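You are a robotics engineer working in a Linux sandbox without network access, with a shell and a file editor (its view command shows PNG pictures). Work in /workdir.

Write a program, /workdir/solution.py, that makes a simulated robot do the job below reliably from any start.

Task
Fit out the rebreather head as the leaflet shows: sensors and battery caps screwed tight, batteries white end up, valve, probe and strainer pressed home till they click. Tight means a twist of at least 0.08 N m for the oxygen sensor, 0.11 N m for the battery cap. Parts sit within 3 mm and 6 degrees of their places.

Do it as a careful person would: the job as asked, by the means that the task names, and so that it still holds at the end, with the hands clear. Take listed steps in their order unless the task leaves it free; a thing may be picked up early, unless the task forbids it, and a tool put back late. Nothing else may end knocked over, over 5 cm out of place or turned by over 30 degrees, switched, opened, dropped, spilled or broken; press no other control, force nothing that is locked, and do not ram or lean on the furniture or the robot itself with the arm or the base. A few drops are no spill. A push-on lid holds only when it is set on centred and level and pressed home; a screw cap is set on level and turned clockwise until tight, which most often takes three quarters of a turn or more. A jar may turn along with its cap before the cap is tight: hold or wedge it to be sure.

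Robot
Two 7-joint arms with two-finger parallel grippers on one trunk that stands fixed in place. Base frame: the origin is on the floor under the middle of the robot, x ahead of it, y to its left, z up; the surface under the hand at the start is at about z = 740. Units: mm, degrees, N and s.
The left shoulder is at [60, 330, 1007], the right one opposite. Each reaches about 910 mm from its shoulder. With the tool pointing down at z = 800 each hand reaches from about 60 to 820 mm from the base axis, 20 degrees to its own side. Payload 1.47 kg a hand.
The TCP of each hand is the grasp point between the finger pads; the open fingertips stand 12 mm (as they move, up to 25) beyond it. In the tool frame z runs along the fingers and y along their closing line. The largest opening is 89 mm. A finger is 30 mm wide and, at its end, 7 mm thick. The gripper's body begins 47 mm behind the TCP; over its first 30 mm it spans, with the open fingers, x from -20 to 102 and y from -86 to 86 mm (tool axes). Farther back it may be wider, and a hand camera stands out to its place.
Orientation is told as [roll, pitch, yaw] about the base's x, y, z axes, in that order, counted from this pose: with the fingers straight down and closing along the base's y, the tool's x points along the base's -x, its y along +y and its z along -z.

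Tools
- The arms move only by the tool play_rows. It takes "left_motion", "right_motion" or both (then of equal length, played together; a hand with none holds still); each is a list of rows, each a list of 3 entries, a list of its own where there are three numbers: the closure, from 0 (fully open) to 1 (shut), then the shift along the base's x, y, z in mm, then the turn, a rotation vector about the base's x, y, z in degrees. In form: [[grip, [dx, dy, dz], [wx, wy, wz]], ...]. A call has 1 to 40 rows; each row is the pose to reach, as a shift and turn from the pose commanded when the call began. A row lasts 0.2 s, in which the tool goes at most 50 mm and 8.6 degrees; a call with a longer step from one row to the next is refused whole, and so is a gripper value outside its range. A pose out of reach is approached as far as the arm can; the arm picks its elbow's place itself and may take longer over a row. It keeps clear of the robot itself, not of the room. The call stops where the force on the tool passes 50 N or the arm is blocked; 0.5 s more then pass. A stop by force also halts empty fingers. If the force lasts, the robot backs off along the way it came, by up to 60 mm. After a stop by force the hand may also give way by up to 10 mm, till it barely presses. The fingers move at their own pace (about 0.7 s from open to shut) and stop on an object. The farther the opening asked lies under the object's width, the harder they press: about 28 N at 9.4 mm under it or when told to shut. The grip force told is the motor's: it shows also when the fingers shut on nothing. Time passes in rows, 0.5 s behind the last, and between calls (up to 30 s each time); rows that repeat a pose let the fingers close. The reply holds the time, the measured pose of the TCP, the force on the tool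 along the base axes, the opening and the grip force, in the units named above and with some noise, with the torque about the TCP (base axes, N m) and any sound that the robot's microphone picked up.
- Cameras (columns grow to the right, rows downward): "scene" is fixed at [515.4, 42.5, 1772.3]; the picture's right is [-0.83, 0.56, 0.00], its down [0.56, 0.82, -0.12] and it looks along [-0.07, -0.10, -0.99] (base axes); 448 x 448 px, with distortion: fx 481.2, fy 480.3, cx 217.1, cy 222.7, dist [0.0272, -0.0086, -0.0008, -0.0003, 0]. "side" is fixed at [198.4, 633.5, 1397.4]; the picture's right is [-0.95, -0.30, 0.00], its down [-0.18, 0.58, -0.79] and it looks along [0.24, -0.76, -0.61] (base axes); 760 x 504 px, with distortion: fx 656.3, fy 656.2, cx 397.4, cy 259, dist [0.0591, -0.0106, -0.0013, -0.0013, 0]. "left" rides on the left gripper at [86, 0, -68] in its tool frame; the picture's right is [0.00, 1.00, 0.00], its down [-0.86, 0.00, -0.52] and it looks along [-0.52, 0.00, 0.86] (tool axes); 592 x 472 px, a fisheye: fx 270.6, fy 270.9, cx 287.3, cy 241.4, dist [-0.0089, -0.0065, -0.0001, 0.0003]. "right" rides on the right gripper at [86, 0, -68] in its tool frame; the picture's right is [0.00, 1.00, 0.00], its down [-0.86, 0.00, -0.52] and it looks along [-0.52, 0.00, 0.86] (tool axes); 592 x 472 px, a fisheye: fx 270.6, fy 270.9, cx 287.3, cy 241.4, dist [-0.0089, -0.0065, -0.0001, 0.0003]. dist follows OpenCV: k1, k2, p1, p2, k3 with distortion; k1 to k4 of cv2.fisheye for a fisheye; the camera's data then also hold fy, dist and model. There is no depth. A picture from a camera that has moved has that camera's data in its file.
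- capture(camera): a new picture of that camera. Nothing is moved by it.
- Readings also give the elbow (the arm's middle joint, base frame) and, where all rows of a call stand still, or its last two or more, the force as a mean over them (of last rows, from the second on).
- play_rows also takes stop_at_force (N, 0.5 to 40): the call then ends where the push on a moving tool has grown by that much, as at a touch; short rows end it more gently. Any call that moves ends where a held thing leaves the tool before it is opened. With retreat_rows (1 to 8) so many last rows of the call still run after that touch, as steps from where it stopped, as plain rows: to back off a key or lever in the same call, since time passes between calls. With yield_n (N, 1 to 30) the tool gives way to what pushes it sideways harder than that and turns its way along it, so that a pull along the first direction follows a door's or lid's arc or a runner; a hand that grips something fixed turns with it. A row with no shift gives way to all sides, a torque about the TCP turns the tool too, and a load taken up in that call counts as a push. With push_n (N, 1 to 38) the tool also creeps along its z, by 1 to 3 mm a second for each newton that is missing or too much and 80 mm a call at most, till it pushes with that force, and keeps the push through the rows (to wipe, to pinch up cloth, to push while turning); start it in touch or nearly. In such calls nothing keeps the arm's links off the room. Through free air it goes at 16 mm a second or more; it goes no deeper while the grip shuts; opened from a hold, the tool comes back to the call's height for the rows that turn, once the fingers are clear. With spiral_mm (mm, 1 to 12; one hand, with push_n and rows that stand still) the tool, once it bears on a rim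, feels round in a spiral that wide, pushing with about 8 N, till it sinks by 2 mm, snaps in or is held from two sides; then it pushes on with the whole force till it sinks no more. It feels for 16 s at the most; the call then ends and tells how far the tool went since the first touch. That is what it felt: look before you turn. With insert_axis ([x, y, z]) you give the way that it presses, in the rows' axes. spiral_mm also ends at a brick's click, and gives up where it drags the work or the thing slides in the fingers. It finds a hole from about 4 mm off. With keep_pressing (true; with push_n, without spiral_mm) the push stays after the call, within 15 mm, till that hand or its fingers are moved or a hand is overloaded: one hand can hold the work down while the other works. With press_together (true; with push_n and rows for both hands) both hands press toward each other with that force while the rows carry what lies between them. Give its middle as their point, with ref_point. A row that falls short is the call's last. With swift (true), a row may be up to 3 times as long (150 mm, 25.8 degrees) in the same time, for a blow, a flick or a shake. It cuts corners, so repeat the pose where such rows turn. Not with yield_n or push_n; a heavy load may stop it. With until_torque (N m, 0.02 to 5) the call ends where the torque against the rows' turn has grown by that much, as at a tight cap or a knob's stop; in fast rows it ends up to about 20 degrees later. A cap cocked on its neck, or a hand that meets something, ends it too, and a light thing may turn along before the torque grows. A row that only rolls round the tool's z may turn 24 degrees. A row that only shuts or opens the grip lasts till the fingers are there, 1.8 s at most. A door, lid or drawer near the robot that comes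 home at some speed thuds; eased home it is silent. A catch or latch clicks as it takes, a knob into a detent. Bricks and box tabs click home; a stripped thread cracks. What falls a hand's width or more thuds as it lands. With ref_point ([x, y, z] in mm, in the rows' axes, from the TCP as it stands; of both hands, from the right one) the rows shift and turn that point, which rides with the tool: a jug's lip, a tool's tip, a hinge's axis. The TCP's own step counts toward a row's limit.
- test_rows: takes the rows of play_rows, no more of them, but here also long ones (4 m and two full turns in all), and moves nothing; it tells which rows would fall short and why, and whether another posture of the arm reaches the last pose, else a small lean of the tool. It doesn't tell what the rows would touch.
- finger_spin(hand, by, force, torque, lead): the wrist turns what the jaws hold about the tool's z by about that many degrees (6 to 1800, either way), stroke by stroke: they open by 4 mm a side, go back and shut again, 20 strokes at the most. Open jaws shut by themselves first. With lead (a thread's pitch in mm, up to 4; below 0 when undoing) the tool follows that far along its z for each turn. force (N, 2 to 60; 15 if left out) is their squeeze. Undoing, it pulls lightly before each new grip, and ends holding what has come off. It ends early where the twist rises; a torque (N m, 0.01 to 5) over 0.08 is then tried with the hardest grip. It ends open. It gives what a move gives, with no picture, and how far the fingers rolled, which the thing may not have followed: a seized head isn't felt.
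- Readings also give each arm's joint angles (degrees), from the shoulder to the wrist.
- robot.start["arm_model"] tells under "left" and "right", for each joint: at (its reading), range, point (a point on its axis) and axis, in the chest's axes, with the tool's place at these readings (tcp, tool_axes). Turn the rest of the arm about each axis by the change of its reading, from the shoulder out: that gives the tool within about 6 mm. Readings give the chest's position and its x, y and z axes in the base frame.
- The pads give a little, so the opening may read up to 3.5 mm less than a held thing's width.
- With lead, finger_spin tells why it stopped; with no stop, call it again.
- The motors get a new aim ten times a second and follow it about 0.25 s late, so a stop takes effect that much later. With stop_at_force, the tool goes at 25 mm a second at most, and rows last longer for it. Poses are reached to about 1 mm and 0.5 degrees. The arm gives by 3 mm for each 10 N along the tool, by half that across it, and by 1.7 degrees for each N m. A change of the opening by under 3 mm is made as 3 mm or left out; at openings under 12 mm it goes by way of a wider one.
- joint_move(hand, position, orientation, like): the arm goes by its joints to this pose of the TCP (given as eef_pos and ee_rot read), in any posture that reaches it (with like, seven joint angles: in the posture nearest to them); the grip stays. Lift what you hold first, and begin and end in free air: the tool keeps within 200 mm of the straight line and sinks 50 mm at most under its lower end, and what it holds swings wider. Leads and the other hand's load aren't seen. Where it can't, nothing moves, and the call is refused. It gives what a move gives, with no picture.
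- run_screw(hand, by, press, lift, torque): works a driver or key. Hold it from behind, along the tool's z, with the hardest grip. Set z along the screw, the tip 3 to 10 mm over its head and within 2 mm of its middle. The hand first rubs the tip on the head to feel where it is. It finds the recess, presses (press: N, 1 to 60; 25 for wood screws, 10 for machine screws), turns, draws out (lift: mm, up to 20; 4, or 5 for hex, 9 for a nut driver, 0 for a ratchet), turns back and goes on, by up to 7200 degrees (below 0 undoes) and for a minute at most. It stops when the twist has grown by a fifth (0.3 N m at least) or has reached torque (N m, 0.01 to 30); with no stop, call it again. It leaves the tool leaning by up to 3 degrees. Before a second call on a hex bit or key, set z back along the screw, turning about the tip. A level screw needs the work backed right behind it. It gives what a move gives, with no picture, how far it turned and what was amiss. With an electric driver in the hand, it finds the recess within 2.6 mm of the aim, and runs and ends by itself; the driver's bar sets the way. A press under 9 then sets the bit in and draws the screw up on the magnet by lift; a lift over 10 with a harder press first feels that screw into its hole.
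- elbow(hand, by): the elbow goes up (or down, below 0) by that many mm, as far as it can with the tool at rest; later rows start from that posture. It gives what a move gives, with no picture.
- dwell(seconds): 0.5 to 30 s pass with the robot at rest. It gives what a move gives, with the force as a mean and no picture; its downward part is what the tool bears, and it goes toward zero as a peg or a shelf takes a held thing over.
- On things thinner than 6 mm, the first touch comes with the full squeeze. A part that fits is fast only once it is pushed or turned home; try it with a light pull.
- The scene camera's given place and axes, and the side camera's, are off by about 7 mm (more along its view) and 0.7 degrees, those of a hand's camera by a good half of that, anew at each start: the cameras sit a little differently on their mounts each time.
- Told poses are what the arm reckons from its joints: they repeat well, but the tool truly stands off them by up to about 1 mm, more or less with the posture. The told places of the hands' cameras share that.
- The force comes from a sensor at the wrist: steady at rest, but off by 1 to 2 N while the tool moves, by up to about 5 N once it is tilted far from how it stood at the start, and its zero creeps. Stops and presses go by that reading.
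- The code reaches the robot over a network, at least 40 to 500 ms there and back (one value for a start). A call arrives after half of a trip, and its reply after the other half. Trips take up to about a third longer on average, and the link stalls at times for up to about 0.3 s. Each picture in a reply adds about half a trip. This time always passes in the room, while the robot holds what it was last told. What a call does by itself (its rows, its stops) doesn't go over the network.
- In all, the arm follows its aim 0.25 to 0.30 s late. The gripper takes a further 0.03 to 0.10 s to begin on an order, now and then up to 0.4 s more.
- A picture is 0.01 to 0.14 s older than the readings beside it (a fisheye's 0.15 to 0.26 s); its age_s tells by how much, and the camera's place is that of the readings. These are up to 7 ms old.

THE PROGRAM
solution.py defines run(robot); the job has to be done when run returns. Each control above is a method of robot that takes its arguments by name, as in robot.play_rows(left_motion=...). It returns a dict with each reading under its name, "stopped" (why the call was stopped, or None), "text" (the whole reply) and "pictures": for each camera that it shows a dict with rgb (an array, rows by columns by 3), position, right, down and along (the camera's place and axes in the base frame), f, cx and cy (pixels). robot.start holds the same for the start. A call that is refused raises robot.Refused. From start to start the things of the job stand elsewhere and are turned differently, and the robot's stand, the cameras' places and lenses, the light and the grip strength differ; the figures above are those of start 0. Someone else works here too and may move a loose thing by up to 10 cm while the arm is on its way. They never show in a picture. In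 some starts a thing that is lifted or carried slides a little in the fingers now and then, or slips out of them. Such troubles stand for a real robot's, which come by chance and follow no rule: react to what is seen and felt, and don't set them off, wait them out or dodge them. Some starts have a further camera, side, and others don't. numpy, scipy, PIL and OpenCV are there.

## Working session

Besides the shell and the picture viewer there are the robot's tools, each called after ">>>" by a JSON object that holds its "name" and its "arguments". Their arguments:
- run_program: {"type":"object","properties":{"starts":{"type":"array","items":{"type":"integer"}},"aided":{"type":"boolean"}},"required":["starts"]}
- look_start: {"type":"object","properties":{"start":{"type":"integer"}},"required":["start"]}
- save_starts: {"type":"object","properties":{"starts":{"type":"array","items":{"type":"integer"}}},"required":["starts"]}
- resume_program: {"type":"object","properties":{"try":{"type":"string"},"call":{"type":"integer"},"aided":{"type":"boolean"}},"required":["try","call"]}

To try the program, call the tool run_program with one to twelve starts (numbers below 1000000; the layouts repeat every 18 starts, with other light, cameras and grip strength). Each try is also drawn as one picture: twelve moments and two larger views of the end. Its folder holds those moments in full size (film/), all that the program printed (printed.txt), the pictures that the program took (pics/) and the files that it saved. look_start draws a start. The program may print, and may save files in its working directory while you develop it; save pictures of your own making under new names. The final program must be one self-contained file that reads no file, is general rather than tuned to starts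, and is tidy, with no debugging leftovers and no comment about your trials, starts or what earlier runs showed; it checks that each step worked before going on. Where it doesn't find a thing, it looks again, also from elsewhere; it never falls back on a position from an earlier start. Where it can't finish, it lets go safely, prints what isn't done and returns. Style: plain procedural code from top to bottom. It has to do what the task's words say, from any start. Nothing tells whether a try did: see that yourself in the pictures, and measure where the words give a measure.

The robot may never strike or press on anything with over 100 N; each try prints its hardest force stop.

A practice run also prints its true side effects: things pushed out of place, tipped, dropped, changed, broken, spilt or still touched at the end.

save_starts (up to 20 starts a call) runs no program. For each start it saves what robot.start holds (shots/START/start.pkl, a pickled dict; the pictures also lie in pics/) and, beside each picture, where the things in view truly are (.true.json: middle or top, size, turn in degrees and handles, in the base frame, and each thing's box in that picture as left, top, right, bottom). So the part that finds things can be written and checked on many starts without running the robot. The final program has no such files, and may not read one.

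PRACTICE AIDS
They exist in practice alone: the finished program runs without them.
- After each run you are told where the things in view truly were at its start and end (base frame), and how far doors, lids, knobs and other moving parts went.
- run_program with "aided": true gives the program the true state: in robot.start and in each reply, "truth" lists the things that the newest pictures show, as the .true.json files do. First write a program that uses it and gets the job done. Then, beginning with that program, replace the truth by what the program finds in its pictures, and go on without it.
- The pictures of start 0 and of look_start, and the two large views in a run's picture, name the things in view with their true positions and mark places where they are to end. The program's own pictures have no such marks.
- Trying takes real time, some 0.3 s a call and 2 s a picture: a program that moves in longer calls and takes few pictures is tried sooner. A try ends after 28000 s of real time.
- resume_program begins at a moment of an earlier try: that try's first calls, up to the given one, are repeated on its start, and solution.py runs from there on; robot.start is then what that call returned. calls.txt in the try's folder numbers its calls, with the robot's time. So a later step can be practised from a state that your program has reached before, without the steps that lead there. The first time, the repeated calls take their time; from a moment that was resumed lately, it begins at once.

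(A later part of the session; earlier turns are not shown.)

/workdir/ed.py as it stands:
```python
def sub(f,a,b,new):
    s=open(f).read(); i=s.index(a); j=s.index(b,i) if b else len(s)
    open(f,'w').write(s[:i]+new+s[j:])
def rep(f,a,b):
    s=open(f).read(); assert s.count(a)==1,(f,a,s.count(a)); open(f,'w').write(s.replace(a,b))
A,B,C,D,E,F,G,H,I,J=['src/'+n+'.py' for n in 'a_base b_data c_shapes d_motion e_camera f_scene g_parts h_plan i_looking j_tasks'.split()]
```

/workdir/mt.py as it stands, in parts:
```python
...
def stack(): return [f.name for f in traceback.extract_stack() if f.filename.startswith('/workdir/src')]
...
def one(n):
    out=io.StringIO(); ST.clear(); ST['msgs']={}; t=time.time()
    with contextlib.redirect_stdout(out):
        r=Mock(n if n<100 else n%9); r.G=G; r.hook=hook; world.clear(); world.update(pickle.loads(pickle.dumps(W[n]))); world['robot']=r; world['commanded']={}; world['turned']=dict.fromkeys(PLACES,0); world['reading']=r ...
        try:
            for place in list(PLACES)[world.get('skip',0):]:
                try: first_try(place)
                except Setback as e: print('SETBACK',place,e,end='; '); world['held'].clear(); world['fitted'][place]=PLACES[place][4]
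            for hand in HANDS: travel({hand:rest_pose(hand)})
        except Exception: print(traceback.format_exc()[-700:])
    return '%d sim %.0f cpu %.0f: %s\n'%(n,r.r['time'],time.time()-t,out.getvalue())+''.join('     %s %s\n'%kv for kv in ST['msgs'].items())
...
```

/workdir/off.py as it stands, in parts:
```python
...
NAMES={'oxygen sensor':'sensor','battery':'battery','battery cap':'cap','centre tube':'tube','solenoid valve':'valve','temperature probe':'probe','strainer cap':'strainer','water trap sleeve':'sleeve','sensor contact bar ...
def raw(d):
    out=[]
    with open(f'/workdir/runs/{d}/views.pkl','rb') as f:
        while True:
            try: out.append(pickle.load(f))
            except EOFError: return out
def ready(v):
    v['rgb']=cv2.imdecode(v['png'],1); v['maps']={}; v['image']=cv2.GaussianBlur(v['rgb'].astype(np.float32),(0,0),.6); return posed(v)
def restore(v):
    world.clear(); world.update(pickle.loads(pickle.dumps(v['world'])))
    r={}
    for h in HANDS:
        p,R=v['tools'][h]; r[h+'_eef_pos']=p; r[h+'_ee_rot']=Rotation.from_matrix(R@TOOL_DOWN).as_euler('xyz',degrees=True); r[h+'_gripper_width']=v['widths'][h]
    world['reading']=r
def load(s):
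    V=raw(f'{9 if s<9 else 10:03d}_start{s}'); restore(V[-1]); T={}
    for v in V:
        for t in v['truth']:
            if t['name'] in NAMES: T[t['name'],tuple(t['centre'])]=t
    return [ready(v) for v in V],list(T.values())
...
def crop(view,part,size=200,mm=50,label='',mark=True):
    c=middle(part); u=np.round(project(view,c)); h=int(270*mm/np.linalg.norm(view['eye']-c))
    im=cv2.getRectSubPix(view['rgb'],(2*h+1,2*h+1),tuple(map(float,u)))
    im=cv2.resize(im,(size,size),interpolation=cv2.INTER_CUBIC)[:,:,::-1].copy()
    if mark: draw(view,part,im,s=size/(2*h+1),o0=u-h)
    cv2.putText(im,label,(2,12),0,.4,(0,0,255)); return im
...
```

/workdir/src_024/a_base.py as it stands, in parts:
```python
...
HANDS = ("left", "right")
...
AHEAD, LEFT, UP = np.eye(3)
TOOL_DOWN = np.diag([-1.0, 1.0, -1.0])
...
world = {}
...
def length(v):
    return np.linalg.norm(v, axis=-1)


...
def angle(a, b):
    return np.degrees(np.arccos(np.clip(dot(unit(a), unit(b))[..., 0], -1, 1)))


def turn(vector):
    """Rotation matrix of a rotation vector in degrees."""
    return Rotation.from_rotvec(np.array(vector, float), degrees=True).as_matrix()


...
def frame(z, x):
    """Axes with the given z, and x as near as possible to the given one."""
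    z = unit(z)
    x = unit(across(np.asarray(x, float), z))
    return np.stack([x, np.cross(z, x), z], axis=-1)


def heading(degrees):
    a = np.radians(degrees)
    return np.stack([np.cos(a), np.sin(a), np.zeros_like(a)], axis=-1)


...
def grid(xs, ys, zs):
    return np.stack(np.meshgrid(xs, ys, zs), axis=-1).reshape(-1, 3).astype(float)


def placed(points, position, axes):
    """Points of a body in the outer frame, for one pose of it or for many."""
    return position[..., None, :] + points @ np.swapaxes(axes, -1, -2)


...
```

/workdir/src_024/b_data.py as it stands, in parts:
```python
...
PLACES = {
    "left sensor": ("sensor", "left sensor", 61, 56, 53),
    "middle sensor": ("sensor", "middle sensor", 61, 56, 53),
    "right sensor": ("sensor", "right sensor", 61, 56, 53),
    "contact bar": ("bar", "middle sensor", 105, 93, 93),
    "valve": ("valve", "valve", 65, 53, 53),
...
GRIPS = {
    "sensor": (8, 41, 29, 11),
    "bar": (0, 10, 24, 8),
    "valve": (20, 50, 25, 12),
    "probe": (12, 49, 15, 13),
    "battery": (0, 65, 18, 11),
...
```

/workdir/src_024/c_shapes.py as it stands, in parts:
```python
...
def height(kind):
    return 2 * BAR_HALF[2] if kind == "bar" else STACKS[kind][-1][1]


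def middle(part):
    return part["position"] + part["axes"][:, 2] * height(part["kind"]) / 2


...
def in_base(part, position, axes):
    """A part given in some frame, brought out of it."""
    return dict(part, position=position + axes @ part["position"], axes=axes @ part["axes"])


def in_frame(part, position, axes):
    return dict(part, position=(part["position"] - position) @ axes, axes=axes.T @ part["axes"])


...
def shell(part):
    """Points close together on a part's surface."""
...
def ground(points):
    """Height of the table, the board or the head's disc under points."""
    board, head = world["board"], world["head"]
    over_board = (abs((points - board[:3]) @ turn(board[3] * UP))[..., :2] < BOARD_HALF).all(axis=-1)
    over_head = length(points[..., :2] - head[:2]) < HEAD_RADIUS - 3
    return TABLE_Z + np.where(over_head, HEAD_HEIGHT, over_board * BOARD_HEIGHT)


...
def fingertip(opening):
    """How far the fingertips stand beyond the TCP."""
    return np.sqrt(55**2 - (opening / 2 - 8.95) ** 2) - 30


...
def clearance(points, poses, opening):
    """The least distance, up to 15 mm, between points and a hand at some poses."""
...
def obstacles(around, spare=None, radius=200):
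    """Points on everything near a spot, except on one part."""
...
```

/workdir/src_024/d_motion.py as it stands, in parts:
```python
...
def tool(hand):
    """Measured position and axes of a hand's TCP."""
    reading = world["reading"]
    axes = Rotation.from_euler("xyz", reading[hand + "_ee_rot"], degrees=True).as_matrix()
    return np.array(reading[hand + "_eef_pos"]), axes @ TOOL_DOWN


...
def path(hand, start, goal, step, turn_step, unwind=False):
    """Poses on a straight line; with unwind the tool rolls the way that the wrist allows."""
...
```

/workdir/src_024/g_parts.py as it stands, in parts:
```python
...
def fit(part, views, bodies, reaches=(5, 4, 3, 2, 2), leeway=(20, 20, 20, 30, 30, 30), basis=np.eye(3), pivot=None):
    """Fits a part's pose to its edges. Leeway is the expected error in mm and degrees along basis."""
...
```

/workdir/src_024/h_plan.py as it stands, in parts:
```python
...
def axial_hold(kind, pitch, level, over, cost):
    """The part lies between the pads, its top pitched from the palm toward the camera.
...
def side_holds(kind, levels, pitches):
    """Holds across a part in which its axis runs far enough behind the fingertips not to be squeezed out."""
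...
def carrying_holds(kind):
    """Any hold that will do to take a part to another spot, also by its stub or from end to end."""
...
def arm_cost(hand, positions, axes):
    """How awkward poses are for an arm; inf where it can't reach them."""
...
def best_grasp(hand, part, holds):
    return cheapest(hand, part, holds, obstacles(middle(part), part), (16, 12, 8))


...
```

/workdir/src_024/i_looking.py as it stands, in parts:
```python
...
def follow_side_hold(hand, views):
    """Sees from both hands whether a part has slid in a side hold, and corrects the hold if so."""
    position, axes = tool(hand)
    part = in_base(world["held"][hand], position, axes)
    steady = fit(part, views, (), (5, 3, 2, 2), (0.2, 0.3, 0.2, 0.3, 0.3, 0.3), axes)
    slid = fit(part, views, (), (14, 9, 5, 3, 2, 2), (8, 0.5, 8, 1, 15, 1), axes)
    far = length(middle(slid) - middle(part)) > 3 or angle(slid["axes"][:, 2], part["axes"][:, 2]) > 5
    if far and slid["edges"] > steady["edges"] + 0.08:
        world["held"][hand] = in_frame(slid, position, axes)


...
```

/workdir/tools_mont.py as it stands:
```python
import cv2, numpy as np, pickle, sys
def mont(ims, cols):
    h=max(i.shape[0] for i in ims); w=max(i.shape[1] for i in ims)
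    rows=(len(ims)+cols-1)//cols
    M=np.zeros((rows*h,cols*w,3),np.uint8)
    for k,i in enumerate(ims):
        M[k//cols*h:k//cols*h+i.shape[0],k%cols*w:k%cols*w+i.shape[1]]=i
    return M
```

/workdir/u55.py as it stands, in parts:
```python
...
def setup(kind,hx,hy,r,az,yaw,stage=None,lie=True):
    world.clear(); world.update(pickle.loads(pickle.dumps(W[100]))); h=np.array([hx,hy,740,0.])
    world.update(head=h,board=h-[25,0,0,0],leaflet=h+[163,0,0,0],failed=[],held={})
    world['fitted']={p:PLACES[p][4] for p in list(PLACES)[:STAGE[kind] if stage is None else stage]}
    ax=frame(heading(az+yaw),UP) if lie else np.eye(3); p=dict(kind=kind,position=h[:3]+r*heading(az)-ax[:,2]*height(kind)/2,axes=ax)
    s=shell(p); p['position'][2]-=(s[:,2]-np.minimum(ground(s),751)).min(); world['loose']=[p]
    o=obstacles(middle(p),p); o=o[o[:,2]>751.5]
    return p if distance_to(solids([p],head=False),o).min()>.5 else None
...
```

```bash
cd /workdir && cat > u58.py <<'P'
exec(open('/workdir/off.py').read())
V=raw('024_start2025'); vs=[V[37],V[38]]; restore(vs[0]); vs=[ready(v) for v in vs]
hand='left'; position,axes=tool(hand); part=in_base(world['held'][hand],position,axes)
steady = fit(part, vs, (), (5, 3, 2, 2), (0.2, 0.3, 0.2, 0.3, 0.3, 0.3), axes)
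slid = fit(part, vs, (), (14, 9, 5, 3, 2, 2), (8, 0.5, 8, 1, 15, 1), axes)
t=[t for t in vs[1]['truth'] if t['name']=='oxygen sensor' and t['centre'][2]>850][0]
print(t['centre'],t['tilt'])
for n,p in(('steady',steady),('slid',slid)): print(n,middle(p),angle(p['axes'][:,2],UP),p['edges'],p['colour'])
im=np.vstack([np.hstack([crop(v,p,400,55) for p in (steady,slid)]+[crop(v,steady,400,55,mark=False)]) for v in vs]); cv2.imwrite('v/a.png',im)
P
python3 u58.py; cat src/e_camera.py
```

```text
[573.0, 114.0, 896.0] 61
steady [572.9 119.9 901.7] 49.73009683374678 0.3037439 0.3642715378741126
slid [572.5 119.5 901.2] 48.57747826823566 0.40318117 0.37337011608754084
# Pictures


def posed(view):
    """Sets a view's camera pose from the tool's pose and the camera's mounting."""
    position, axes = view["tool"]
    offset, tilt = world["mount"][view["hand"]]
    shift = world["calibration"][view["hand"]]
    view["eye"] = position + axes @ (offset + tilt @ shift[:3])
    view["axes"] = axes @ tilt @ turn(shift[3:])
    return view


def make_view(hand, picture):
    view = dict(picture, hand=hand, tool=tool(hand), width=width(hand), maps={})
    view["image"] = cv2.GaussianBlur(picture["rgb"].astype(np.float32), (0, 0), 0.6)
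    return posed(view)


def look(hand):
    reply = world["robot"].capture(camera=hand)
    listen(reply)
    return make_view(hand, reply["pictures"][hand])


def project(view, points):
    local = (points - view["eye"]) @ view["axes"]
    x, y, z = local[..., 0], local[..., 1], local[..., 2]
    k = view["dist"]
    radius = np.hypot(x, y) + 1e-9
    t = np.arctan2(radius, z)
    t2 = t * t
    scale = t * (1 + t2 * (k[0] + t2 * (k[1] + t2 * (k[2] + t2 * k[3])))) / radius
    return np.stack([view["f"] * x * scale + view["cx"], view["fy"] * y * scale + view["cy"]], axis=-1)


def sample(image, pixels, method=cv2.INTER_LINEAR):
    """Image values at any array of pixels; 0 outside the image."""
    flat = pixels.reshape(-1, 2).astype(np.float32)
    table = np.resize(flat, (len(flat) // 1024 + 1, 1024, 2))
    values = cv2.remap(image, table, None, method).reshape(-1, *image.shape[2:])
    return values[: len(flat)].reshape(pixels.shape[:-1] + image.shape[2:])


def in_picture(view, points):
    pixels = project(view, points)
    rows, columns = view["image"].shape[:2]
    inside = (pixels > 6).all(-1) & (pixels < [columns - 6, rows - 6]).all(-1)
    return inside & (angle(points - view["eye"], view["axes"][:, 2]) < 59)


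def boxes_in_view(view):
    """The boxes of a hand that its own camera sees: the fingers and the palm."""
    return [corners[:9] for corners in hand_boxes(view["width"])]


def behind_hand(view, points):
    """Which points a hand hides from its own camera."""
    position, axes = view["tool"]
    eye = (view["eye"] - position) @ axes
    rays = ((points - view["eye"]) @ axes + 1e-9)[..., None, :]
    low, high = boxes_in_view(view)
    near, far = (low - eye) / rays, (high - eye) / rays
    enter, leave = np.minimum(near, far).max(axis=-1), np.maximum(near, far).min(axis=-1)
    return ((enter < leave) & (enter < 1) & (leave > 0)).any(axis=-1)


def visible(view, points, bodies=()):
    """Which points a view shows, past its own hand and the given solids."""
    shown = in_picture(view, points) & ~behind_hand(view, points)
    for stack, position, axes in bodies:
        hits = pierce(stack, (view["eye"] - position) @ axes, (points - position) @ axes, 0.4)
        shown &= hits.min(axis=1) > 0.998
    return shown


def set_gain(hand, views):
    """Balances a camera on the board."""
    spots = grid(marks(-120, 120, 12), marks(-264, 264, 12), [BOARD_HEIGHT])
    spots = standing(spots[abs(spots[:, 1]) > 120], world["board"])
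    values = [sample(view["image"], project(view, spots[visible(view, spots)])) for view in views]
    world["gain"][hand] = BOARD_COLOUR / np.median(np.concatenate(values), axis=0)


def balanced(view):
    """Hue, saturation and brightness of a view, with the board as the measure of white and of light."""
    hsv = cv2.cvtColor(view["image"] * world["gain"][view["hand"]].astype(np.float32), cv2.COLOR_RGB2HSV)
    hues, saturations = COLOURS["board"][:2]
    board = (abs(hsv[..., 0] - np.mean(hues)) < 9) & (abs(hsv[..., 1] - np.mean(saturations)) < 0.08)
    board &= hsv[..., 2] > 0.5
    hsv[..., 2] /= np.median(hsv[..., 2][board]) if board.sum() > 3000 else 1
    return cv2.split(hsv)


def colour_map(view, colour):
    """How well each pixel matches a colour, in 64ths. "light" and "bluish" are measures that need no balance."""
    if colour not in view["maps"]:
        if colour == "light":
            match = np.log1p(view["image"] @ np.float32([0.06, 0.04, 0]))
        elif colour == "bluish":
            match = np.clip(2 + 2 * np.log((view["image"][..., 2] + 8) / (view["image"][..., 0] + 8)), 0, 3.9)
        else:
            match = 1
            for values, (low, high), soft in zip(balanced(view), COLOURS[colour], (6, 0.06, 0.1)):
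                off = (values - (low + high) / 2 + 180) % 360 - 180
                match = match * np.clip(1 + ((high - low) / 2 - abs(off)) / soft, 0, 1)
        view["maps"][colour] = np.uint8(64 * match + 0.5)
    return view["maps"][colour]


def colour_at(view, colour, pixels):
    return sample(colour_map(view, colour), pixels) / np.float32(64)


def colour_match(view, colours, pixels):
    """How well pixels match the colours named for their first axis."""
    match = np.zeros(pixels.shape[:-1], np.float32)
    for colour in np.unique(colours):
        match[colours == colour] = colour_at(view, colour, pixels[colours == colour])
    return match


def edge_errors(view, points, tangents, outward, reach, strength):
    """Looks across each projected edge point for the edge in the picture.

    strength turns the pixels along the search lines into edge strengths. Returns the points, their
    errors in pixels, how these change with the points' positions, and the strengths found.
    """
    pixels = project(view, points)
    slope = np.stack([project(view, points + 0.1 * e) - pixels for e in np.eye(3)], axis=-1) * 10
    along = unit(np.einsum("nij,nj->ni", slope, tangents))
    normal = along[:, ::-1] * [1, -1]
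    normal *= np.where(dot(normal, np.einsum("nij,nj->ni", slope, outward)) < 0, -1, 1)
    steps = np.arange(-reach - 2.5, reach + 2.6, 0.5)
    lines = pixels[:, None] + steps[:, None] * normal[:, None]
    values = sum(sample(view["image"], lines + s * along[:, None], cv2.INTER_CUBIC) for s in (-0.7, 0.7))
    found, weights = strength((values[:, 5:-3] - values[:, 3:-5]) / 2, lines)
    steps = steps[4:-4]
    peaks = (found[:, 1:-1] >= found[:, :-2]) & (found[:, 1:-1] > found[:, 2:])
    ranked = peaks * (found * weights)[:, 1:-1] / (1 + (steps[1:-1] / reach) ** 2)
    best, rows = np.argmax(ranked, axis=1) + 1, np.arange(len(points))
    a, b, c = (found[rows, best + i] for i in (-1, 0, 1))
    errors = steps[best] + 0.25 * np.clip((a - c) / np.minimum(a - 2 * b + c, -1e-6), -1, 1)
    strengths = (found * weights)[rows, best] * (ranked.max(axis=1) > 0)
    return points, errors, np.einsum("ni,nij->nj", normal, slope), strengths


def brightening(signs):
    """Edge strength for edges that get brighter (1) or darker (-1) outward."""
    return lambda change, lines: (change @ [0.6, 0.4, 0.0] * np.reshape(signs, (-1, 1)), 1)


def trust(errors, strengths, reach):
    """Weights of edge points: strong ones that agree with the model count."""
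    return np.sqrt(np.clip((strengths - 2) / 8, 0, 1)) / (1 + (2 * errors / reach) ** 2)


def outline_errors(view, part, bodies, reach):
    """Edge errors along the visible outline of a part."""
    edges = outline(part, view["eye"])
    shown = visible(view, edges[0], bodies)
    points, tangents, outward, inside, outside = (column[shown] for column in edges)

    def strength(change, lines):
        match = colour_match(view, inside, lines)
        within, beyond = (match[:, :-8] + match[:, 1:-7]) / 2, (match[:, 8:] + match[:, 7:-1]) / 2
        border = (0.3 + 1.7 * within) * (1 - 0.8 * beyond)
        return length(change), np.where((inside != outside)[:, None], border, 0.8)

    return edge_errors(view, points, tangents, outward, reach, strength)


def ring_points(names, radius, count):
    spokes = heading(spread(0, 360, 360 / count))
    rings = [np.array(SOCKETS[name][:3]) + spokes * radius(*SOCKETS[name][3:]) for name in names]
    return np.reshape(rings, (-1, 3)), np.tile(spokes, (len(names), 1))


def open_sockets():
    return [name for name in SOCKETS if name not in world["fitted"]]


def ring_errors(view, head, bodies, reach):
    """Edge errors on the rims of the open sockets."""
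    outer, spokes = ring_points(open_sockets(), lambda outer, inner: outer, 24)
    inner = ring_points(open_sockets(), lambda outer, inner: inner, 24)[0]
    points = standing(np.vstack([outer, inner]), head)
    shown = visible(view, points, bodies)
    spokes = (np.vstack([spokes, spokes]) @ turn(head[3] * UP).T)[shown]
    signs = np.repeat([-1, 1], len(outer))[shown]
    return edge_errors(view, points[shown], np.cross(UP, spokes), spokes, reach, brightening(signs))


def finger_outline(view):
    """The outline of the hand's own fingers: points, tangents and outward directions."""
    tip = np.array([0, view["width"] / 2, fingertip(view["width"])])
    pieces = []
    for side, (start, end, outward) in itertools.product((-1, 1), FINGER_EDGES):
        line = np.linspace(start, end, 10) + tip
        pieces.append(np.stack([line, 0 * line + unit(line[-1] - line[0]), 0 * line + outward]) * [1, side, 1])
    position, axes = view["tool"]
    points, tangents, outward = np.concatenate(pieces, axis=1) @ axes.T
    return points + position, tangents, outward


def finger_errors(view, reach):
    return edge_errors(view, *finger_outline(view), reach, brightening(1))


def solve(rows, values):
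    return np.linalg.lstsq(np.vstack(rows), np.concatenate(values), rcond=None)[0]


def agreement(errors, strengths):
    """The share of edge points at which the picture has an edge."""
    return np.sum(np.clip(strengths / 6, 0, 1) * (abs(errors) < 1.1)) / (len(errors) + 10)
```

View /workdir/v/a.png

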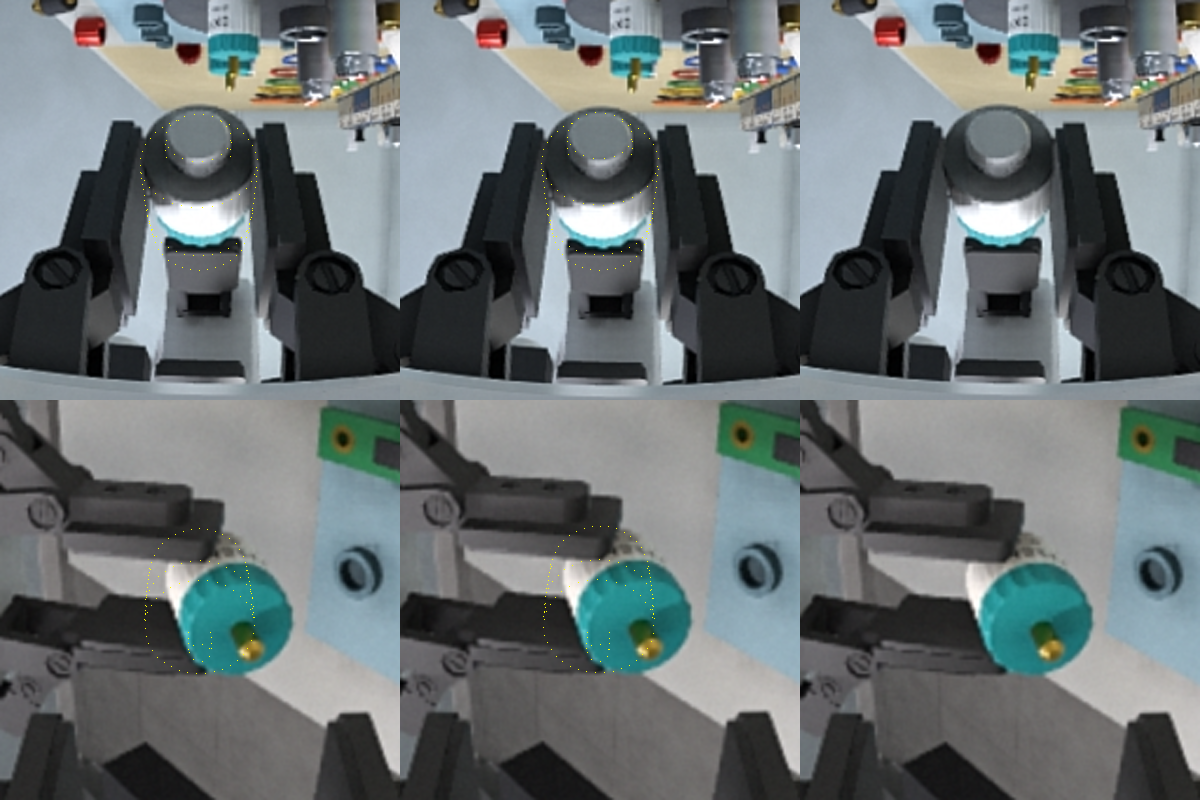

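```bash
cd /workdir && cat > u59.py <<'P'
exec(open('/workdir/off.py').read())
out=[]
for d in sorted(glob.glob('runs/01[78]_*')+glob.glob('runs/02[04]_*')):
    V=raw(os.path.basename(d))
    for i in range(len(V)-1):
        if V[i]['stack'][-1]=='hand_over' and V[i+1]['stack'][-1]=='hand_over' and V[i]['hand']=='left': out.append((d[5:],i,V[i],V[i+1]))
print(len(out)); pickle.dump(out,open('handovers.pkl','wb'))
P
python3 u59.py; cat > u60.py <<'P'
import os; os.environ['OMP_NUM_THREADS']=os.environ['OPENBLAS_NUM_THREADS']='1'
exec(open('/workdir/off.py').read())
from multiprocessing import Pool
HH=pickle.load(open('handovers.pkl','rb'))
def one(n):
    d,i,a,b=HH[n]; restore(a); vs=[ready(dict(a)),ready(dict(b))]
    hand=list(world['held'])[0]; position,axes=tool(hand); part=in_base(world['held'][hand],position,axes)
    ts=[t for v in (a,b) for t in v['truth'] if NAMES.get(t['name'])==part['kind'] and length(middle(part)-t['centre'])<40]
    if not ts: return None
    t=ts[-1]; err=lambda p:(length(middle(p)-t['centre']),angle(p['axes'][:,2],UP)-t['tilt'],p['edges'],p['colour'])
    steady = fit(part, vs, (), (5, 3, 2, 2), (0.2, 0.3, 0.2, 0.3, 0.3, 0.3), axes)
    fits=[]
    for shift,deg in itertools.product((0,8),(0,-14,14)):
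        R=turn(deg*axes[:,1]); pads=position+17*axes[:,2]
        p=dict(part,position=pads+R@(part['position']-pads)+shift*axes[:,2],axes=R@part['axes'])
        fits.append(fit(p, vs, (), (14, 9, 5, 3, 2, 2), (8, 0.5, 8, 1, 15, 1), axes))
    far=lambda s:length(middle(s) - middle(part)) > 3 or angle(s["axes"][:, 2], part["axes"][:, 2]) > 5
    return d,i,part['kind'],err(steady),[(far(f),*err(f)) for f in fits]
with Pool(2) as P: R=[r for r in P.map(one,range(len(HH))) if r]
pickle.dump(R,open('u60.pkl','wb')); print(len(R))
P
time timeout 560 python3 u60.py
```

```text
274
274
real	0m55.722s
user	1m45.210s
sys	0m1.616s
```

```bash
cd /workdir && python3 - <<'P'
import pickle,numpy as np
R=pickle.load(open('u60.pkl','rb'))
f=lambda e:'%.1fmm %+.0f° e%.2f c%.2f'%tuple(e)
for d,i,k,st,fits in R:
    old=fits[0]; o=old[1:] if old[0] and old[3]>st[2]+.08 else None
    b=max(fits,key=lambda x:x[3]+0.5*x[4]); n=b[1:] if b[0] and b[3]>st[2]+.08 else None
    if o or n or st[0]>3 or abs(st[1])>5: print(d,i,k,'| steady',f(st),'| old',f(o) if o else '-','| new',f(n) if n else '-', '| best',f(b[1:]))
print(np.percentile([r[3][2] for r in R],[1,5,25,50]))
P
```

```text
017_start39 71 battery | steady 1.1mm +2° e0.44 c0.61 | old 2.2mm -0° e0.72 c0.65 | new 2.2mm -0° e0.72 c0.65 | best 2.2mm -0° e0.72 c0.65
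018_start56 27 sensor | steady 5.8mm -9° e0.33 c0.37 | old 1.1mm +0° e0.70 c0.65 | new 1.0mm +0° e0.75 c0.64 | best 1.0mm +0° e0.75 c0.64
018_start56 48 valve | steady 3.2mm -1° e0.63 c0.75 | old - | new - | best 1.8mm +0° e0.67 c0.75
018_start71 85 cap | steady 0.5mm -90° e0.80 c0.92 | old - | new - | best 0.5mm -90° e0.81 c0.92
020_start147 50 valve | steady 3.1mm -4° e0.34 c0.69 | old - | new - | best 1.6mm +0° e0.66 c0.68
020_start147 71 battery | steady 1.1mm +7° e0.37 c0.59 | old 2.5mm +0° e0.66 c0.71 | new 1.8mm -0° e0.68 c0.72 | best 1.8mm -0° e0.68 c0.72
024_start2014 67 probe | steady 1.0mm +0° e0.39 c0.79 | old 2.1mm -1° e0.54 c0.81 | new - | best 0.2mm +0° e0.67 c0.81
024_start2025 37 sensor | steady 8.2mm -11° e0.30 c0.36 | old - | new 1.1mm +0° e0.75 c0.67 | best 1.1mm +0° e0.75 c0.67
024_start2032 61 probe | steady 2.2mm +5° e0.52 c0.61 | old - | new - | best 2.2mm +2° e0.67 c0.61
[0.36074325 0.47012538 0.59263231 0.64369163]
```

```bash
cd /workdir && python3 - <<'P'
from ed import *
rep(I,'''    part = in_base(world["held"][hand], position, axes)
    steady = fit(part, views, (), (5, 3, 2, 2), (0.2, 0.3, 0.2, 0.3, 0.3, 0.3), axes)
    slid = fit(part, views, (), (14, 9, 5, 3, 2, 2), (8, 0.5, 8, 1, 15, 1), axes)
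''','''    part, pads, fits = in_base(world["held"][hand], position, axes), position + 17 * axes[:, 2], []
    steady = fit(part, views, (), (5, 3, 2, 2), (0.2, 0.3, 0.2, 0.3, 0.3, 0.3), axes)
    for shift, pitch in itertools.product((0, 8), (0, -14, 14)):
        guess = in_base(in_frame(part, pads, axes), pads + shift * axes[:, 2], axes @ turn(pitch * LEFT))
        fits.append(fit(guess, views, (), (14, 9, 5, 3, 2, 2), (8, 0.5, 8, 1, 15, 1), axes))
    slid = max(fits, key=merit)
''')
P
cat p3.py; cat mt_random.txt | grep -i "setback" | cut -c1-200
```

```text
def best_push(hand, part):
    """The cheapest way to slide a part away from the head with the shut fingers: cost, first pose and shift."""
    points, body, options = obstacles(middle(part), part), shell(part), [(np.inf, None, None)]
    raised, away = points[points[:, 2] > ground(points) + 2], unit(across(middle(part) - world["head"][:3], UP))
    holds = []
    for pitch, roll, spin in itertools.product(marks(-40, 40, 10), (-20, -10, 0, 10, 20), (0, 180)):
        axes = turn(roll * AHEAD) @ turn(pitch * LEFT) @ TOOL_DOWN @ turn(spin * UP)
        corners = grid((-15.5, 15.5), (-7.5, 7.5), [fingertip(0)])
        position = corners[np.argmax(corners @ axes[2])]
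        holds.append(dict(kind="bar", position=np.array([0, 0, fingertip(0)]) - axes[:, 2] * ((corners @ axes[:, 2]).min() - fingertip(0) * axes[2, 2] - 2.5) * -1, axes=axes, width=0, cost=(abs(pitch) + abs(roll)) / 20))
    for direction in heading(spread(0, 360, 30)):
        passing = np.vstack([raised - s * direction for s in (15, 30, 45)])
        if direction @ away > -0.2 and distance_to(solids([part], head=False), passing).min() > 0.5:
            spot = middle(part) - direction * (((middle(part) - body) @ direction).max() + 12)
            spot[2] = body[:, 2].min()
            mark = dict(kind="bar", position=spot, axes=frame(UP, np.cross(direction, UP)))
            cost, _, pose, _ = cheapest(hand, mark, holds, np.vstack([points, passing, body]), (0,), 40)
            rolling = length(np.cross(direction, part["axes"][:, 2])) * (abs(part["axes"][2, 2]) < 0.7)
            options.append((cost - 3 * direction @ away + 4 * rolling, pose, 45 * direction))
    return min(options, key=lambda option: option[0])
def more(p):
    for k in range(3):
        t=time.time(); cost,pose,shift,h=min((best_push(h,p)+(h,) for h in HANDS),key=lambda o:o[0])
        if cost==np.inf: return False
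        tips=placed(hand_shell(0),*pose); print('   push',p['kind'],h,round(cost,1),shift.round(),'lean %.0f'%angle(pose[1][:,2],-UP),'low %.1f'%(tips[:,2].min()-751),'%.1fs'%(time.time()-t))
        p['position']=p['position']+shift
        if min(best_grasp(h,p,carrying_holds(p['kind']))[0] for h in HANDS)<np.inf: return k+1
    return False
110 sim 1041 cpu 48: rearrange ['probe']; put_down ['left']; rearrange ['probe']; put_down ['left']; rearrange ['probe']; put_down ['right']; rearrange ['probe']; put_down ['right']; rearrange ['probe
120 sim 1036 cpu 53: rearrange ['sensor']; put_down ['right']; rearrange ['sensor']; put_down ['left']; rearrange ['sensor']; put_down ['left']; rearrange ['valve']; SETBACK valve the valve is out of 
126 sim 771 cpu 44: rearrange ['valve']; put_down ['left']; rearrange ['probe']; SETBACK probe the probe is out of reach; rearrange ['battery']; SETBACK right battery the battery is out of reach; rear
132 sim 938 cpu 43: rearrange ['sensor']; put_down ['left']; rearrange ['probe']; SETBACK probe the probe is out of reach; 
137 sim 999 cpu 53: rearrange ['sensor']; put_down ['left']; rearrange ['valve']; put_down ['right']; rearrange ['probe']; put_down ['left']; rearrange ['probe']; SETBACK probe the probe is out of rea
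140 sim 952 cpu 52: rearrange ['probe']; put_down ['left']; rearrange ['probe']; SETBACK probe the probe is out of reach; 
159 sim 1002 cpu 45: rearrange ['sensor']; put_down ['left']; rearrange ['sensor']; put_down ['right']; rearrange ['valve']; put_down ['right']; rearrange ['probe']; put_down ['right']; rearrange ['pr
```

```bash
cd /workdir && timeout 570 python3 mt.py "[110,120,126,132,137,140,159]" | cut -c1-420
```

```text
110 sim 990 cpu 43: rearrange []; put left probe [50.0, 250.0] 1.7s; rearrange []; put left battery [50.0, 250.0] 2.4s; 
120 sim 1027 cpu 59: rearrange []; put right sensor [70.0, -170.0] 3.5s; rearrange []; put left cap [70.0, 250.0] 1.6s; rearrange []; put left sensor [-110.0, -50.0] 3.3s; rearrange []; SETBACK valve the valve is out of reach; rearrange []; put left cap [70.0, 250.0] 2.5s; 
     ('reach', 'right', ('fetch', 'pick', 'make_way', 'travel')) [433.0, 177.0, 77.0]
126 sim 763 cpu 43: rearrange []; put left valve [50.0, 150.0] 2.7s; rearrange []; SETBACK probe the probe is out of reach; rearrange []; SETBACK right battery the battery is out of reach; rearrange []; SETBACK right cap the cap is out of reach; 
     ('near', 'left', ('fetch', 'rearrange', '<genexpr>', 'carry_off', 'put_down', 'release', 'set_opening', 'stay')) (np.float64(0.1), [608.0, 151.0, 780.0])
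132 sim 937 cpu 55: rearrange []; put left sensor [-90.0, 90.0] 12.9s; rearrange []; SETBACK probe the probe is out of reach; 
137 sim 989 cpu 68: rearrange []; put left sensor [-30.0, -150.0] 15.0s; rearrange []; put right valve [-30.0, -150.0] 4.2s; rearrange []; put left tube [10.0, 130.0] 1.9s; rearrange []; SETBACK probe the probe is out of reach; 
140 sim 961 cpu 53: rearrange []; put left sleeve [50.0, 230.0] 1.9s; rearrange []; SETBACK probe the probe is out of reach; 
159 sim 1000 cpu 52: rearrange []; put left sensor [-110.0, 70.0] 2.4s; rearrange []; put right sensor [-110.0, 70.0] 2.8s; rearrange []; put right valve [-110.0, 70.0] 3.7s; rearrange []; put right cap [70.0, -170.0] 1.6s; rearrange []; SETBACK probe the probe is out of reach; 
     ('near', 'right', ('fetch', 'rearrange', '<genexpr>', 'carry_off', 'put_down', 'release', 'set_opening', 'stay')) (np.float64(1.0), [545.0, -60.0, 785.0])
```

```bash
cd /workdir && python3 - <<'P'
s=open('mt.py').read()
if 'stuck_' not in s:
    s=s.replace("except Setback as e: print('SETBACK',place,e,end='; ');","except Setback as e: pickle.dump((place,{k:v for k,v in world.items() if k not in('robot',)}),open('v/stuck_%d_%s.pkl'%(n,place.replace(' ','')),'wb')); print('SETBACK',place,e,end='; ');")
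open('mt.py','w').write(s)
P
timeout 570 python3 mt.py "[120,126,132,137,140,159]" >/dev/null; cat > u61.py <<'P'
exec(open('/workdir/off.py').read())
ims=[]
for f in sorted(glob.glob('v/stuck_*.pkl')):
    place,w=pickle.load(open(f,'rb')); world.clear(); world.update(w); kind=PLACES[place][0]
    P=[p for p in world['loose'] if p['kind']==kind]
    c=middle(P[0]); im=np.full((400,400,3),255,np.uint8)
    px=lambda X:np.stack([200-(X[:,1]-c[1])*2,200-(X[:,0]-c[0])*2],-1).round().astype(int)
    o=obstacles(c,P[0]); o=o[o[:,2]>ground(o)*0+752]; o=o[np.argsort(o[:,2])]
    for u,z in zip(px(o),o[:,2]): cv2.circle(im,tuple(map(int,u)),2,(int(np.clip(255-(z-751)*2.5,0,255)),120,int(np.clip((z-751)*2.5,0,255))),-1)
    for u in px(shell(P[0])): cv2.circle(im,tuple(map(int,u)),2,(0,180,0),-1)
    cv2.putText(im,'%s %s r%.0f'%(f[8:-4],(c-world['head'][:3])[:2].round(),length((c-world['head'][:3])[:2])),(4,14),0,.5,(0,0,0)); ims.append(im)
ims+=[np.zeros_like(ims[0])]*(-len(ims)%4)
cv2.imwrite('v/a.png',np.vstack([np.hstack(ims[i:i+4]) for i in range(0,len(ims),4)]))
P
python3 u61.py
```

```text
(no output)
```

View /workdir/v/a.png

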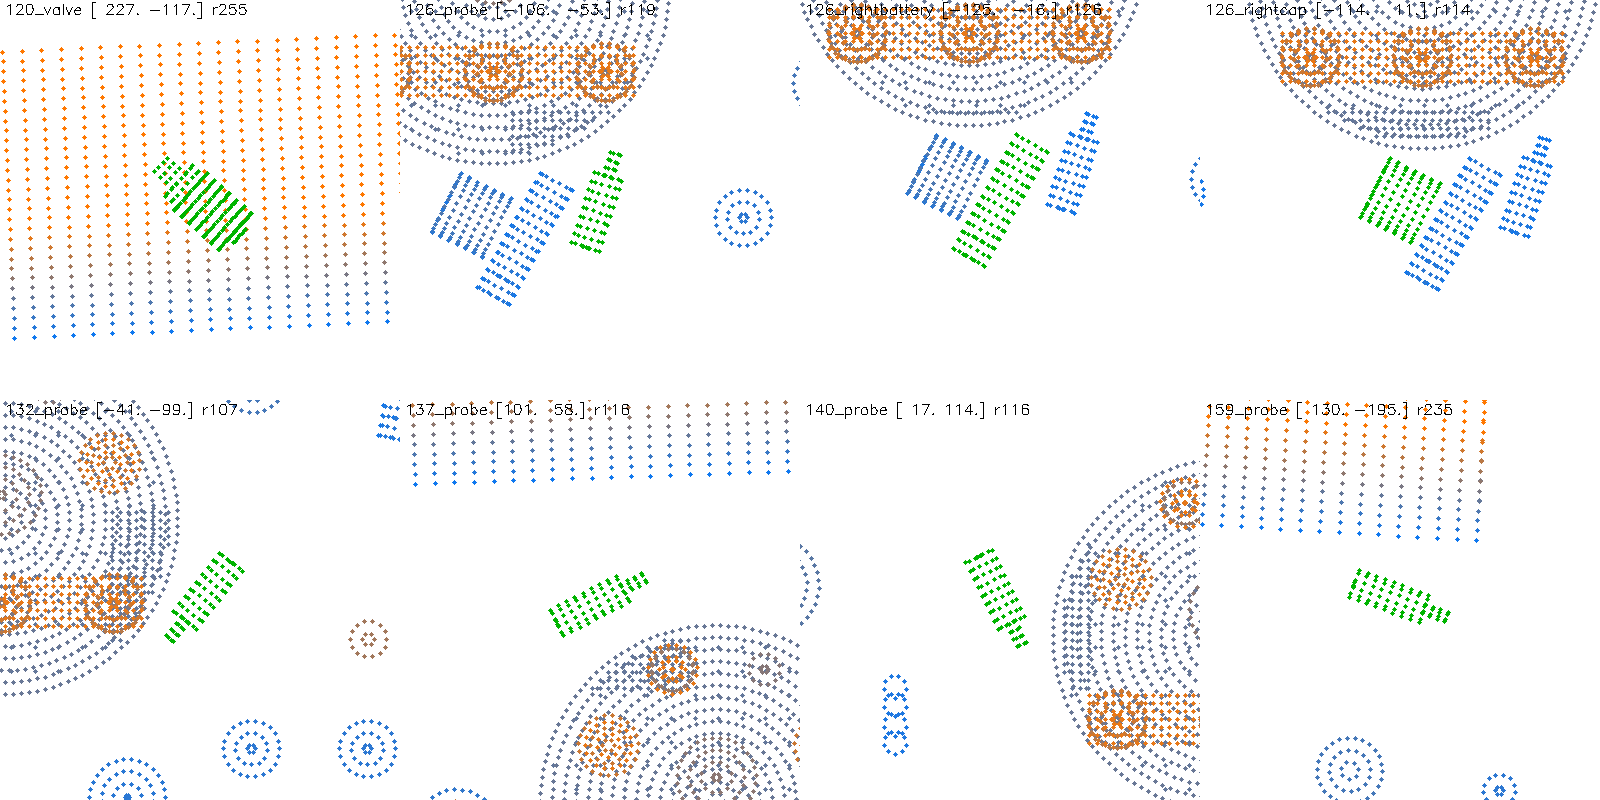

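```bash
cd /workdir && cat > u62.py <<'P'
import os; os.environ['OMP_NUM_THREADS']=os.environ['OPENBLAS_NUM_THREADS']='1'
src=open('/workdir/u55.py').read(); exec(src[:src.index('def ok(')])
def variants(kind,mode):
    base=carrying_holds(kind); span=height(kind); out=[]
    if mode=='base': return base
    if mode=='aside':
        for sign,over,aside in itertools.product((-1,1),(0,1.5,3,5),(-12,-9,9,12)):
            out.append(dict(kind=kind,position=np.array([aside,-sign*span/2,fingertip(span)-over]),axes=frame(sign*LEFT,-UP),width=span,cost=5))
    if mode.startswith('end'):
        sk=float(mode[3:])
        for sign,over,aside,skew in itertools.product((-1,1),(3,5),(-5,0,5),(-sk,sk)):
            ax=frame(sign*heading(90+skew),-UP); w=span*np.cos(np.radians(sk))+10*np.sin(np.radians(sk))
            out.append(dict(kind=kind,position=np.array([aside,0,fingertip(w)-over])-ax[:,2]*span/2,axes=ax,width=round(w),cost=5))
    if mode.startswith('side'):
        sk=float(mode[4:])
        for h in side_holds(kind,np.linspace(*GRIPS[kind][:2],5),(70,90,110)):
            for skew in(-sk,sk):
                R=turn(skew*UP); w=h['width']/np.cos(np.radians(sk))+30*np.tan(np.radians(sk))
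                out.append(dict(h,position=R@h['position']+(fingertip(w)-fingertip(h['width']))*UP,axes=R@h['axes'],width=round(w)))
    if mode=='shallow':
        low,top,w,_=GRIPS[kind]
        for level,pitch,over in itertools.product(np.linspace(low,top,5),(-90,90),(1,2.5)): out.append(axial_hold(kind,pitch,level,over,5))
    return out
MODES=['base','aside','end15','end30','side20','side35','shallow']
def one(i):
    R=np.random.default_rng(i); kind=KIND
    for _ in range(99):
        p=setup(kind,R.choice([530,580,630,680]),R.choice([-130,-80,-30,20]),R.uniform(95,135),R.uniform(0,360),R.uniform(0,360))
        if p: break
    ok=lambda m:min(best_grasp(h,p,variants(kind,m))[0] for h in HANDS)<np.inf
    if ok('base'): return None
    m=middle(p)-world['head'][:3]
    return (round(length(m[:2])),round(np.degrees(np.arctan2(m[1],m[0]))),world['head'][0],[m for m in MODES[1:] if ok(m)])
KIND=sys.argv[1]; N=int(sys.argv[2])
with Pool(2) as P: R=P.map(one,range(N))
R=[r for r in R if r]; print(KIND,'infeasible',len(R),'of',N,{m:sum(m in r[3] for r in R) for m in MODES[1:]},'none',sum(not r[3] for r in R))
print([r[:3] for r in R if not r[3]])
P
time timeout 570 python3 u62.py probe 200
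```

```text
probe infeasible 34 of 200 {'aside': 11, 'end15': 4, 'end30': 6, 'side20': 2, 'side35': 4, 'shallow': 7} none 14
[(112, 34, np.float64(630.0)), (104, 24, np.float64(680.0)), (117, 49, np.float64(680.0)), (128, 42, np.float64(680.0)), (117, -11, np.float64(680.0)), (116, 24, np.float64(630.0)), (123, 26, np.float64(680.0)), (124, 29, np.float64(680.0)), (129, 13, np.float64(630.0)), (126, -11, np.float64(680.0)), (113, 3, np.float64(680.0)), (135, 1, np.float64(580.0)), (97, 1, np.float64(630.0)), (119, 3, np.float64(680.0))]
real	0m38.749s
user	1m10.262s
sys	0m4.308s
```

```bash
cd /workdir && cat > u63.py <<'P'
import os; os.environ['OMP_NUM_THREADS']=os.environ['OPENBLAS_NUM_THREADS']='1'
src=open('/workdir/u55.py').read(); exec(src[:src.index('def ok(')])
def straddle(hand,p):
    pts=obstacles(middle(p),p); body=shell(p); c=middle(p); res=[]; why=[0,0,0]
    for yaw,pitch,aside in itertools.product(range(0,360,10),range(-50,51,10),(-9,0,9)):
        axes=turn(yaw*UP)@turn(pitch*LEFT)@TOOL_DOWN
        loc=(body-c)@axes; inpad=abs(loc[:,0]-aside)<17
        lo,hi=loc[inpad,1].min(),loc[inpad,1].max(); w=hi-lo
        if w>72: continue
        pos=c+axes@[-aside*-1*-1,(lo+hi)/2,0]
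        tips=placed(grid((-15.5,15.5),[0],[fingertip(w)]),pos,axes); pos=pos-axes[:,2]*(tips[:,2].min()-(body[:,2].min()+1.8))/axes[2,2]
        # bite: how far the part's centre is inside the pad outline
        lc=(c-pos)@axes; bite=min(fingertip(w)-lc[2],15-abs(lc[0]))
        if bite<1.5: why[0]+=1; continue
        cost=max(arm_cost(hand,pos,axes),arm_cost(hand,pos-45*axes[:,2],axes))
        if cost==np.inf: why[1]+=1; continue
        if clearance(pts,[(pos-s*axes[:,2],axes) for s in(0,18,36)],w+7)>1.5: res.append((round(float(cost),1),hand,yaw,pitch,aside,round(float(angle(axes[:,1]*np.sign(axes[:,1]@p['axes'][:,2]),p['axes'][:,2])))))
        else: why[2]+=1
    return res
def one(i):
    R=np.random.default_rng(i); kind=KIND
    for _ in range(99):
        p=setup(kind,R.choice([530,580,630,680]),R.choice([-130,-80,-30,20]),R.uniform(95,135),R.uniform(0,360),R.uniform(0,360))
        if p: break
    if min(best_grasp(h,p,carrying_holds(kind))[0] for h in HANDS)<np.inf: return None
    m=middle(p)-world['head'][:3]; r=sorted(straddle('left',p)+straddle('right',p))
    return (i,round(length(m[:2])),round(np.degrees(np.arctan2(m[1],m[0]))),int(world['head'][0]),len(r),r[:1],sorted(set(x[5]//10*10 for x in r)))
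KIND=sys.argv[1]; N=int(sys.argv[2])
with Pool(2) as P: R=P.map(one,range(N))
R=[r for r in R if r]; print(KIND,'infeasible',len(R),'of',N,'none',sum(not r[4] for r in R))
for r in R: print(r)
P
time timeout 570 python3 u63.py probe 200
```

```text
probe infeasible 34 of 200 none 20
(9, 106, -143, 580, 10, [(0.3, 'left', 30, 0, -9, 17)], [0, 10, 20])
(10, 103, -62, 680, 8, [(2.5, 'right', 280, 0, 9, 18)], [10, 20, 30, 40, 50])
(14, 109, -107, 530, 30, [(0.1, 'left', 80, 0, -9, 33)], [10, 20, 30, 40, 50])
(16, 112, 34, 630, 0, [], [])
(25, 103, -3, 530, 3, [(1.8, 'right', 350, 0, 9, 20)], [10, 20])
(26, 104, 24, 680, 0, [], [])
(27, 108, 44, 530, 20, [(0.0, 'right', 210, 0, -9, 40)], [10, 20, 30, 40])
(31, 107, 7, 630, 0, [], [])
(38, 114, 49, 680, 0, [], [])
(39, 117, 49, 680, 0, [], [])
(46, 98, -133, 530, 0, [], [])
(59, 128, 42, 680, 0, [], [])
(60, 117, -11, 680, 0, [], [])
(64, 116, 24, 630, 0, [], [])
(66, 123, 26, 680, 0, [], [])
(73, 124, 29, 680, 2, [(3.9, 'left', 100, 40, -9, 56)], [50])
(75, 125, -26, 630, 12, [(1.2, 'left', 150, 20, -9, 75)], [40, 70])
(80, 104, -130, 530, 1, [(5.6, 'left', 230, 40, -9, 9)], [0])
(92, 129, 13, 630, 1, [(0.8, 'right', 220, 10, -9, 64)], [60])
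(106, 101, 117, 530, 0, [], [])
(108, 120, 42, 530, 67, [(0.1, 'left', 200, 0, -9, 59)], [0, 10, 20, 30, 40, 50, 60])
(111, 103, 122, 530, 0, [], [])
(122, 102, 136, 680, 0, [], [])
(124, 126, -11, 680, 0, [], [])
(130, 113, 3, 680, 0, [], [])
(141, 135, 1, 580, 0, [], [])
(153, 117, 40, 630, 19, [(0.4, 'left', 50, -10, 9, 28)], [0, 10, 20, 30, 40, 50])
(162, 104, -128, 630, 0, [], [])
(166, 102, -106, 680, 2, [(0.3, 'right', 90, 0, -9, 23)], [10, 20])
(170, 133, -51, 680, 28, [(0.7, 'right', 240, 20, -9, 33)], [20, 30, 40, 50, 60])
(175, 116, 27, 630, 0, [], [])
(178, 97, 1, 630, 0, [], [])
(189, 101, 166, 580, 6, [(1.2, 'left', 0, 0, -9, 14)], [10, 20, 30])
(192, 119, 3, 680, 0, [], [])
real	1m48.074s
user	3m7.777s
sys	0m12.074s
```

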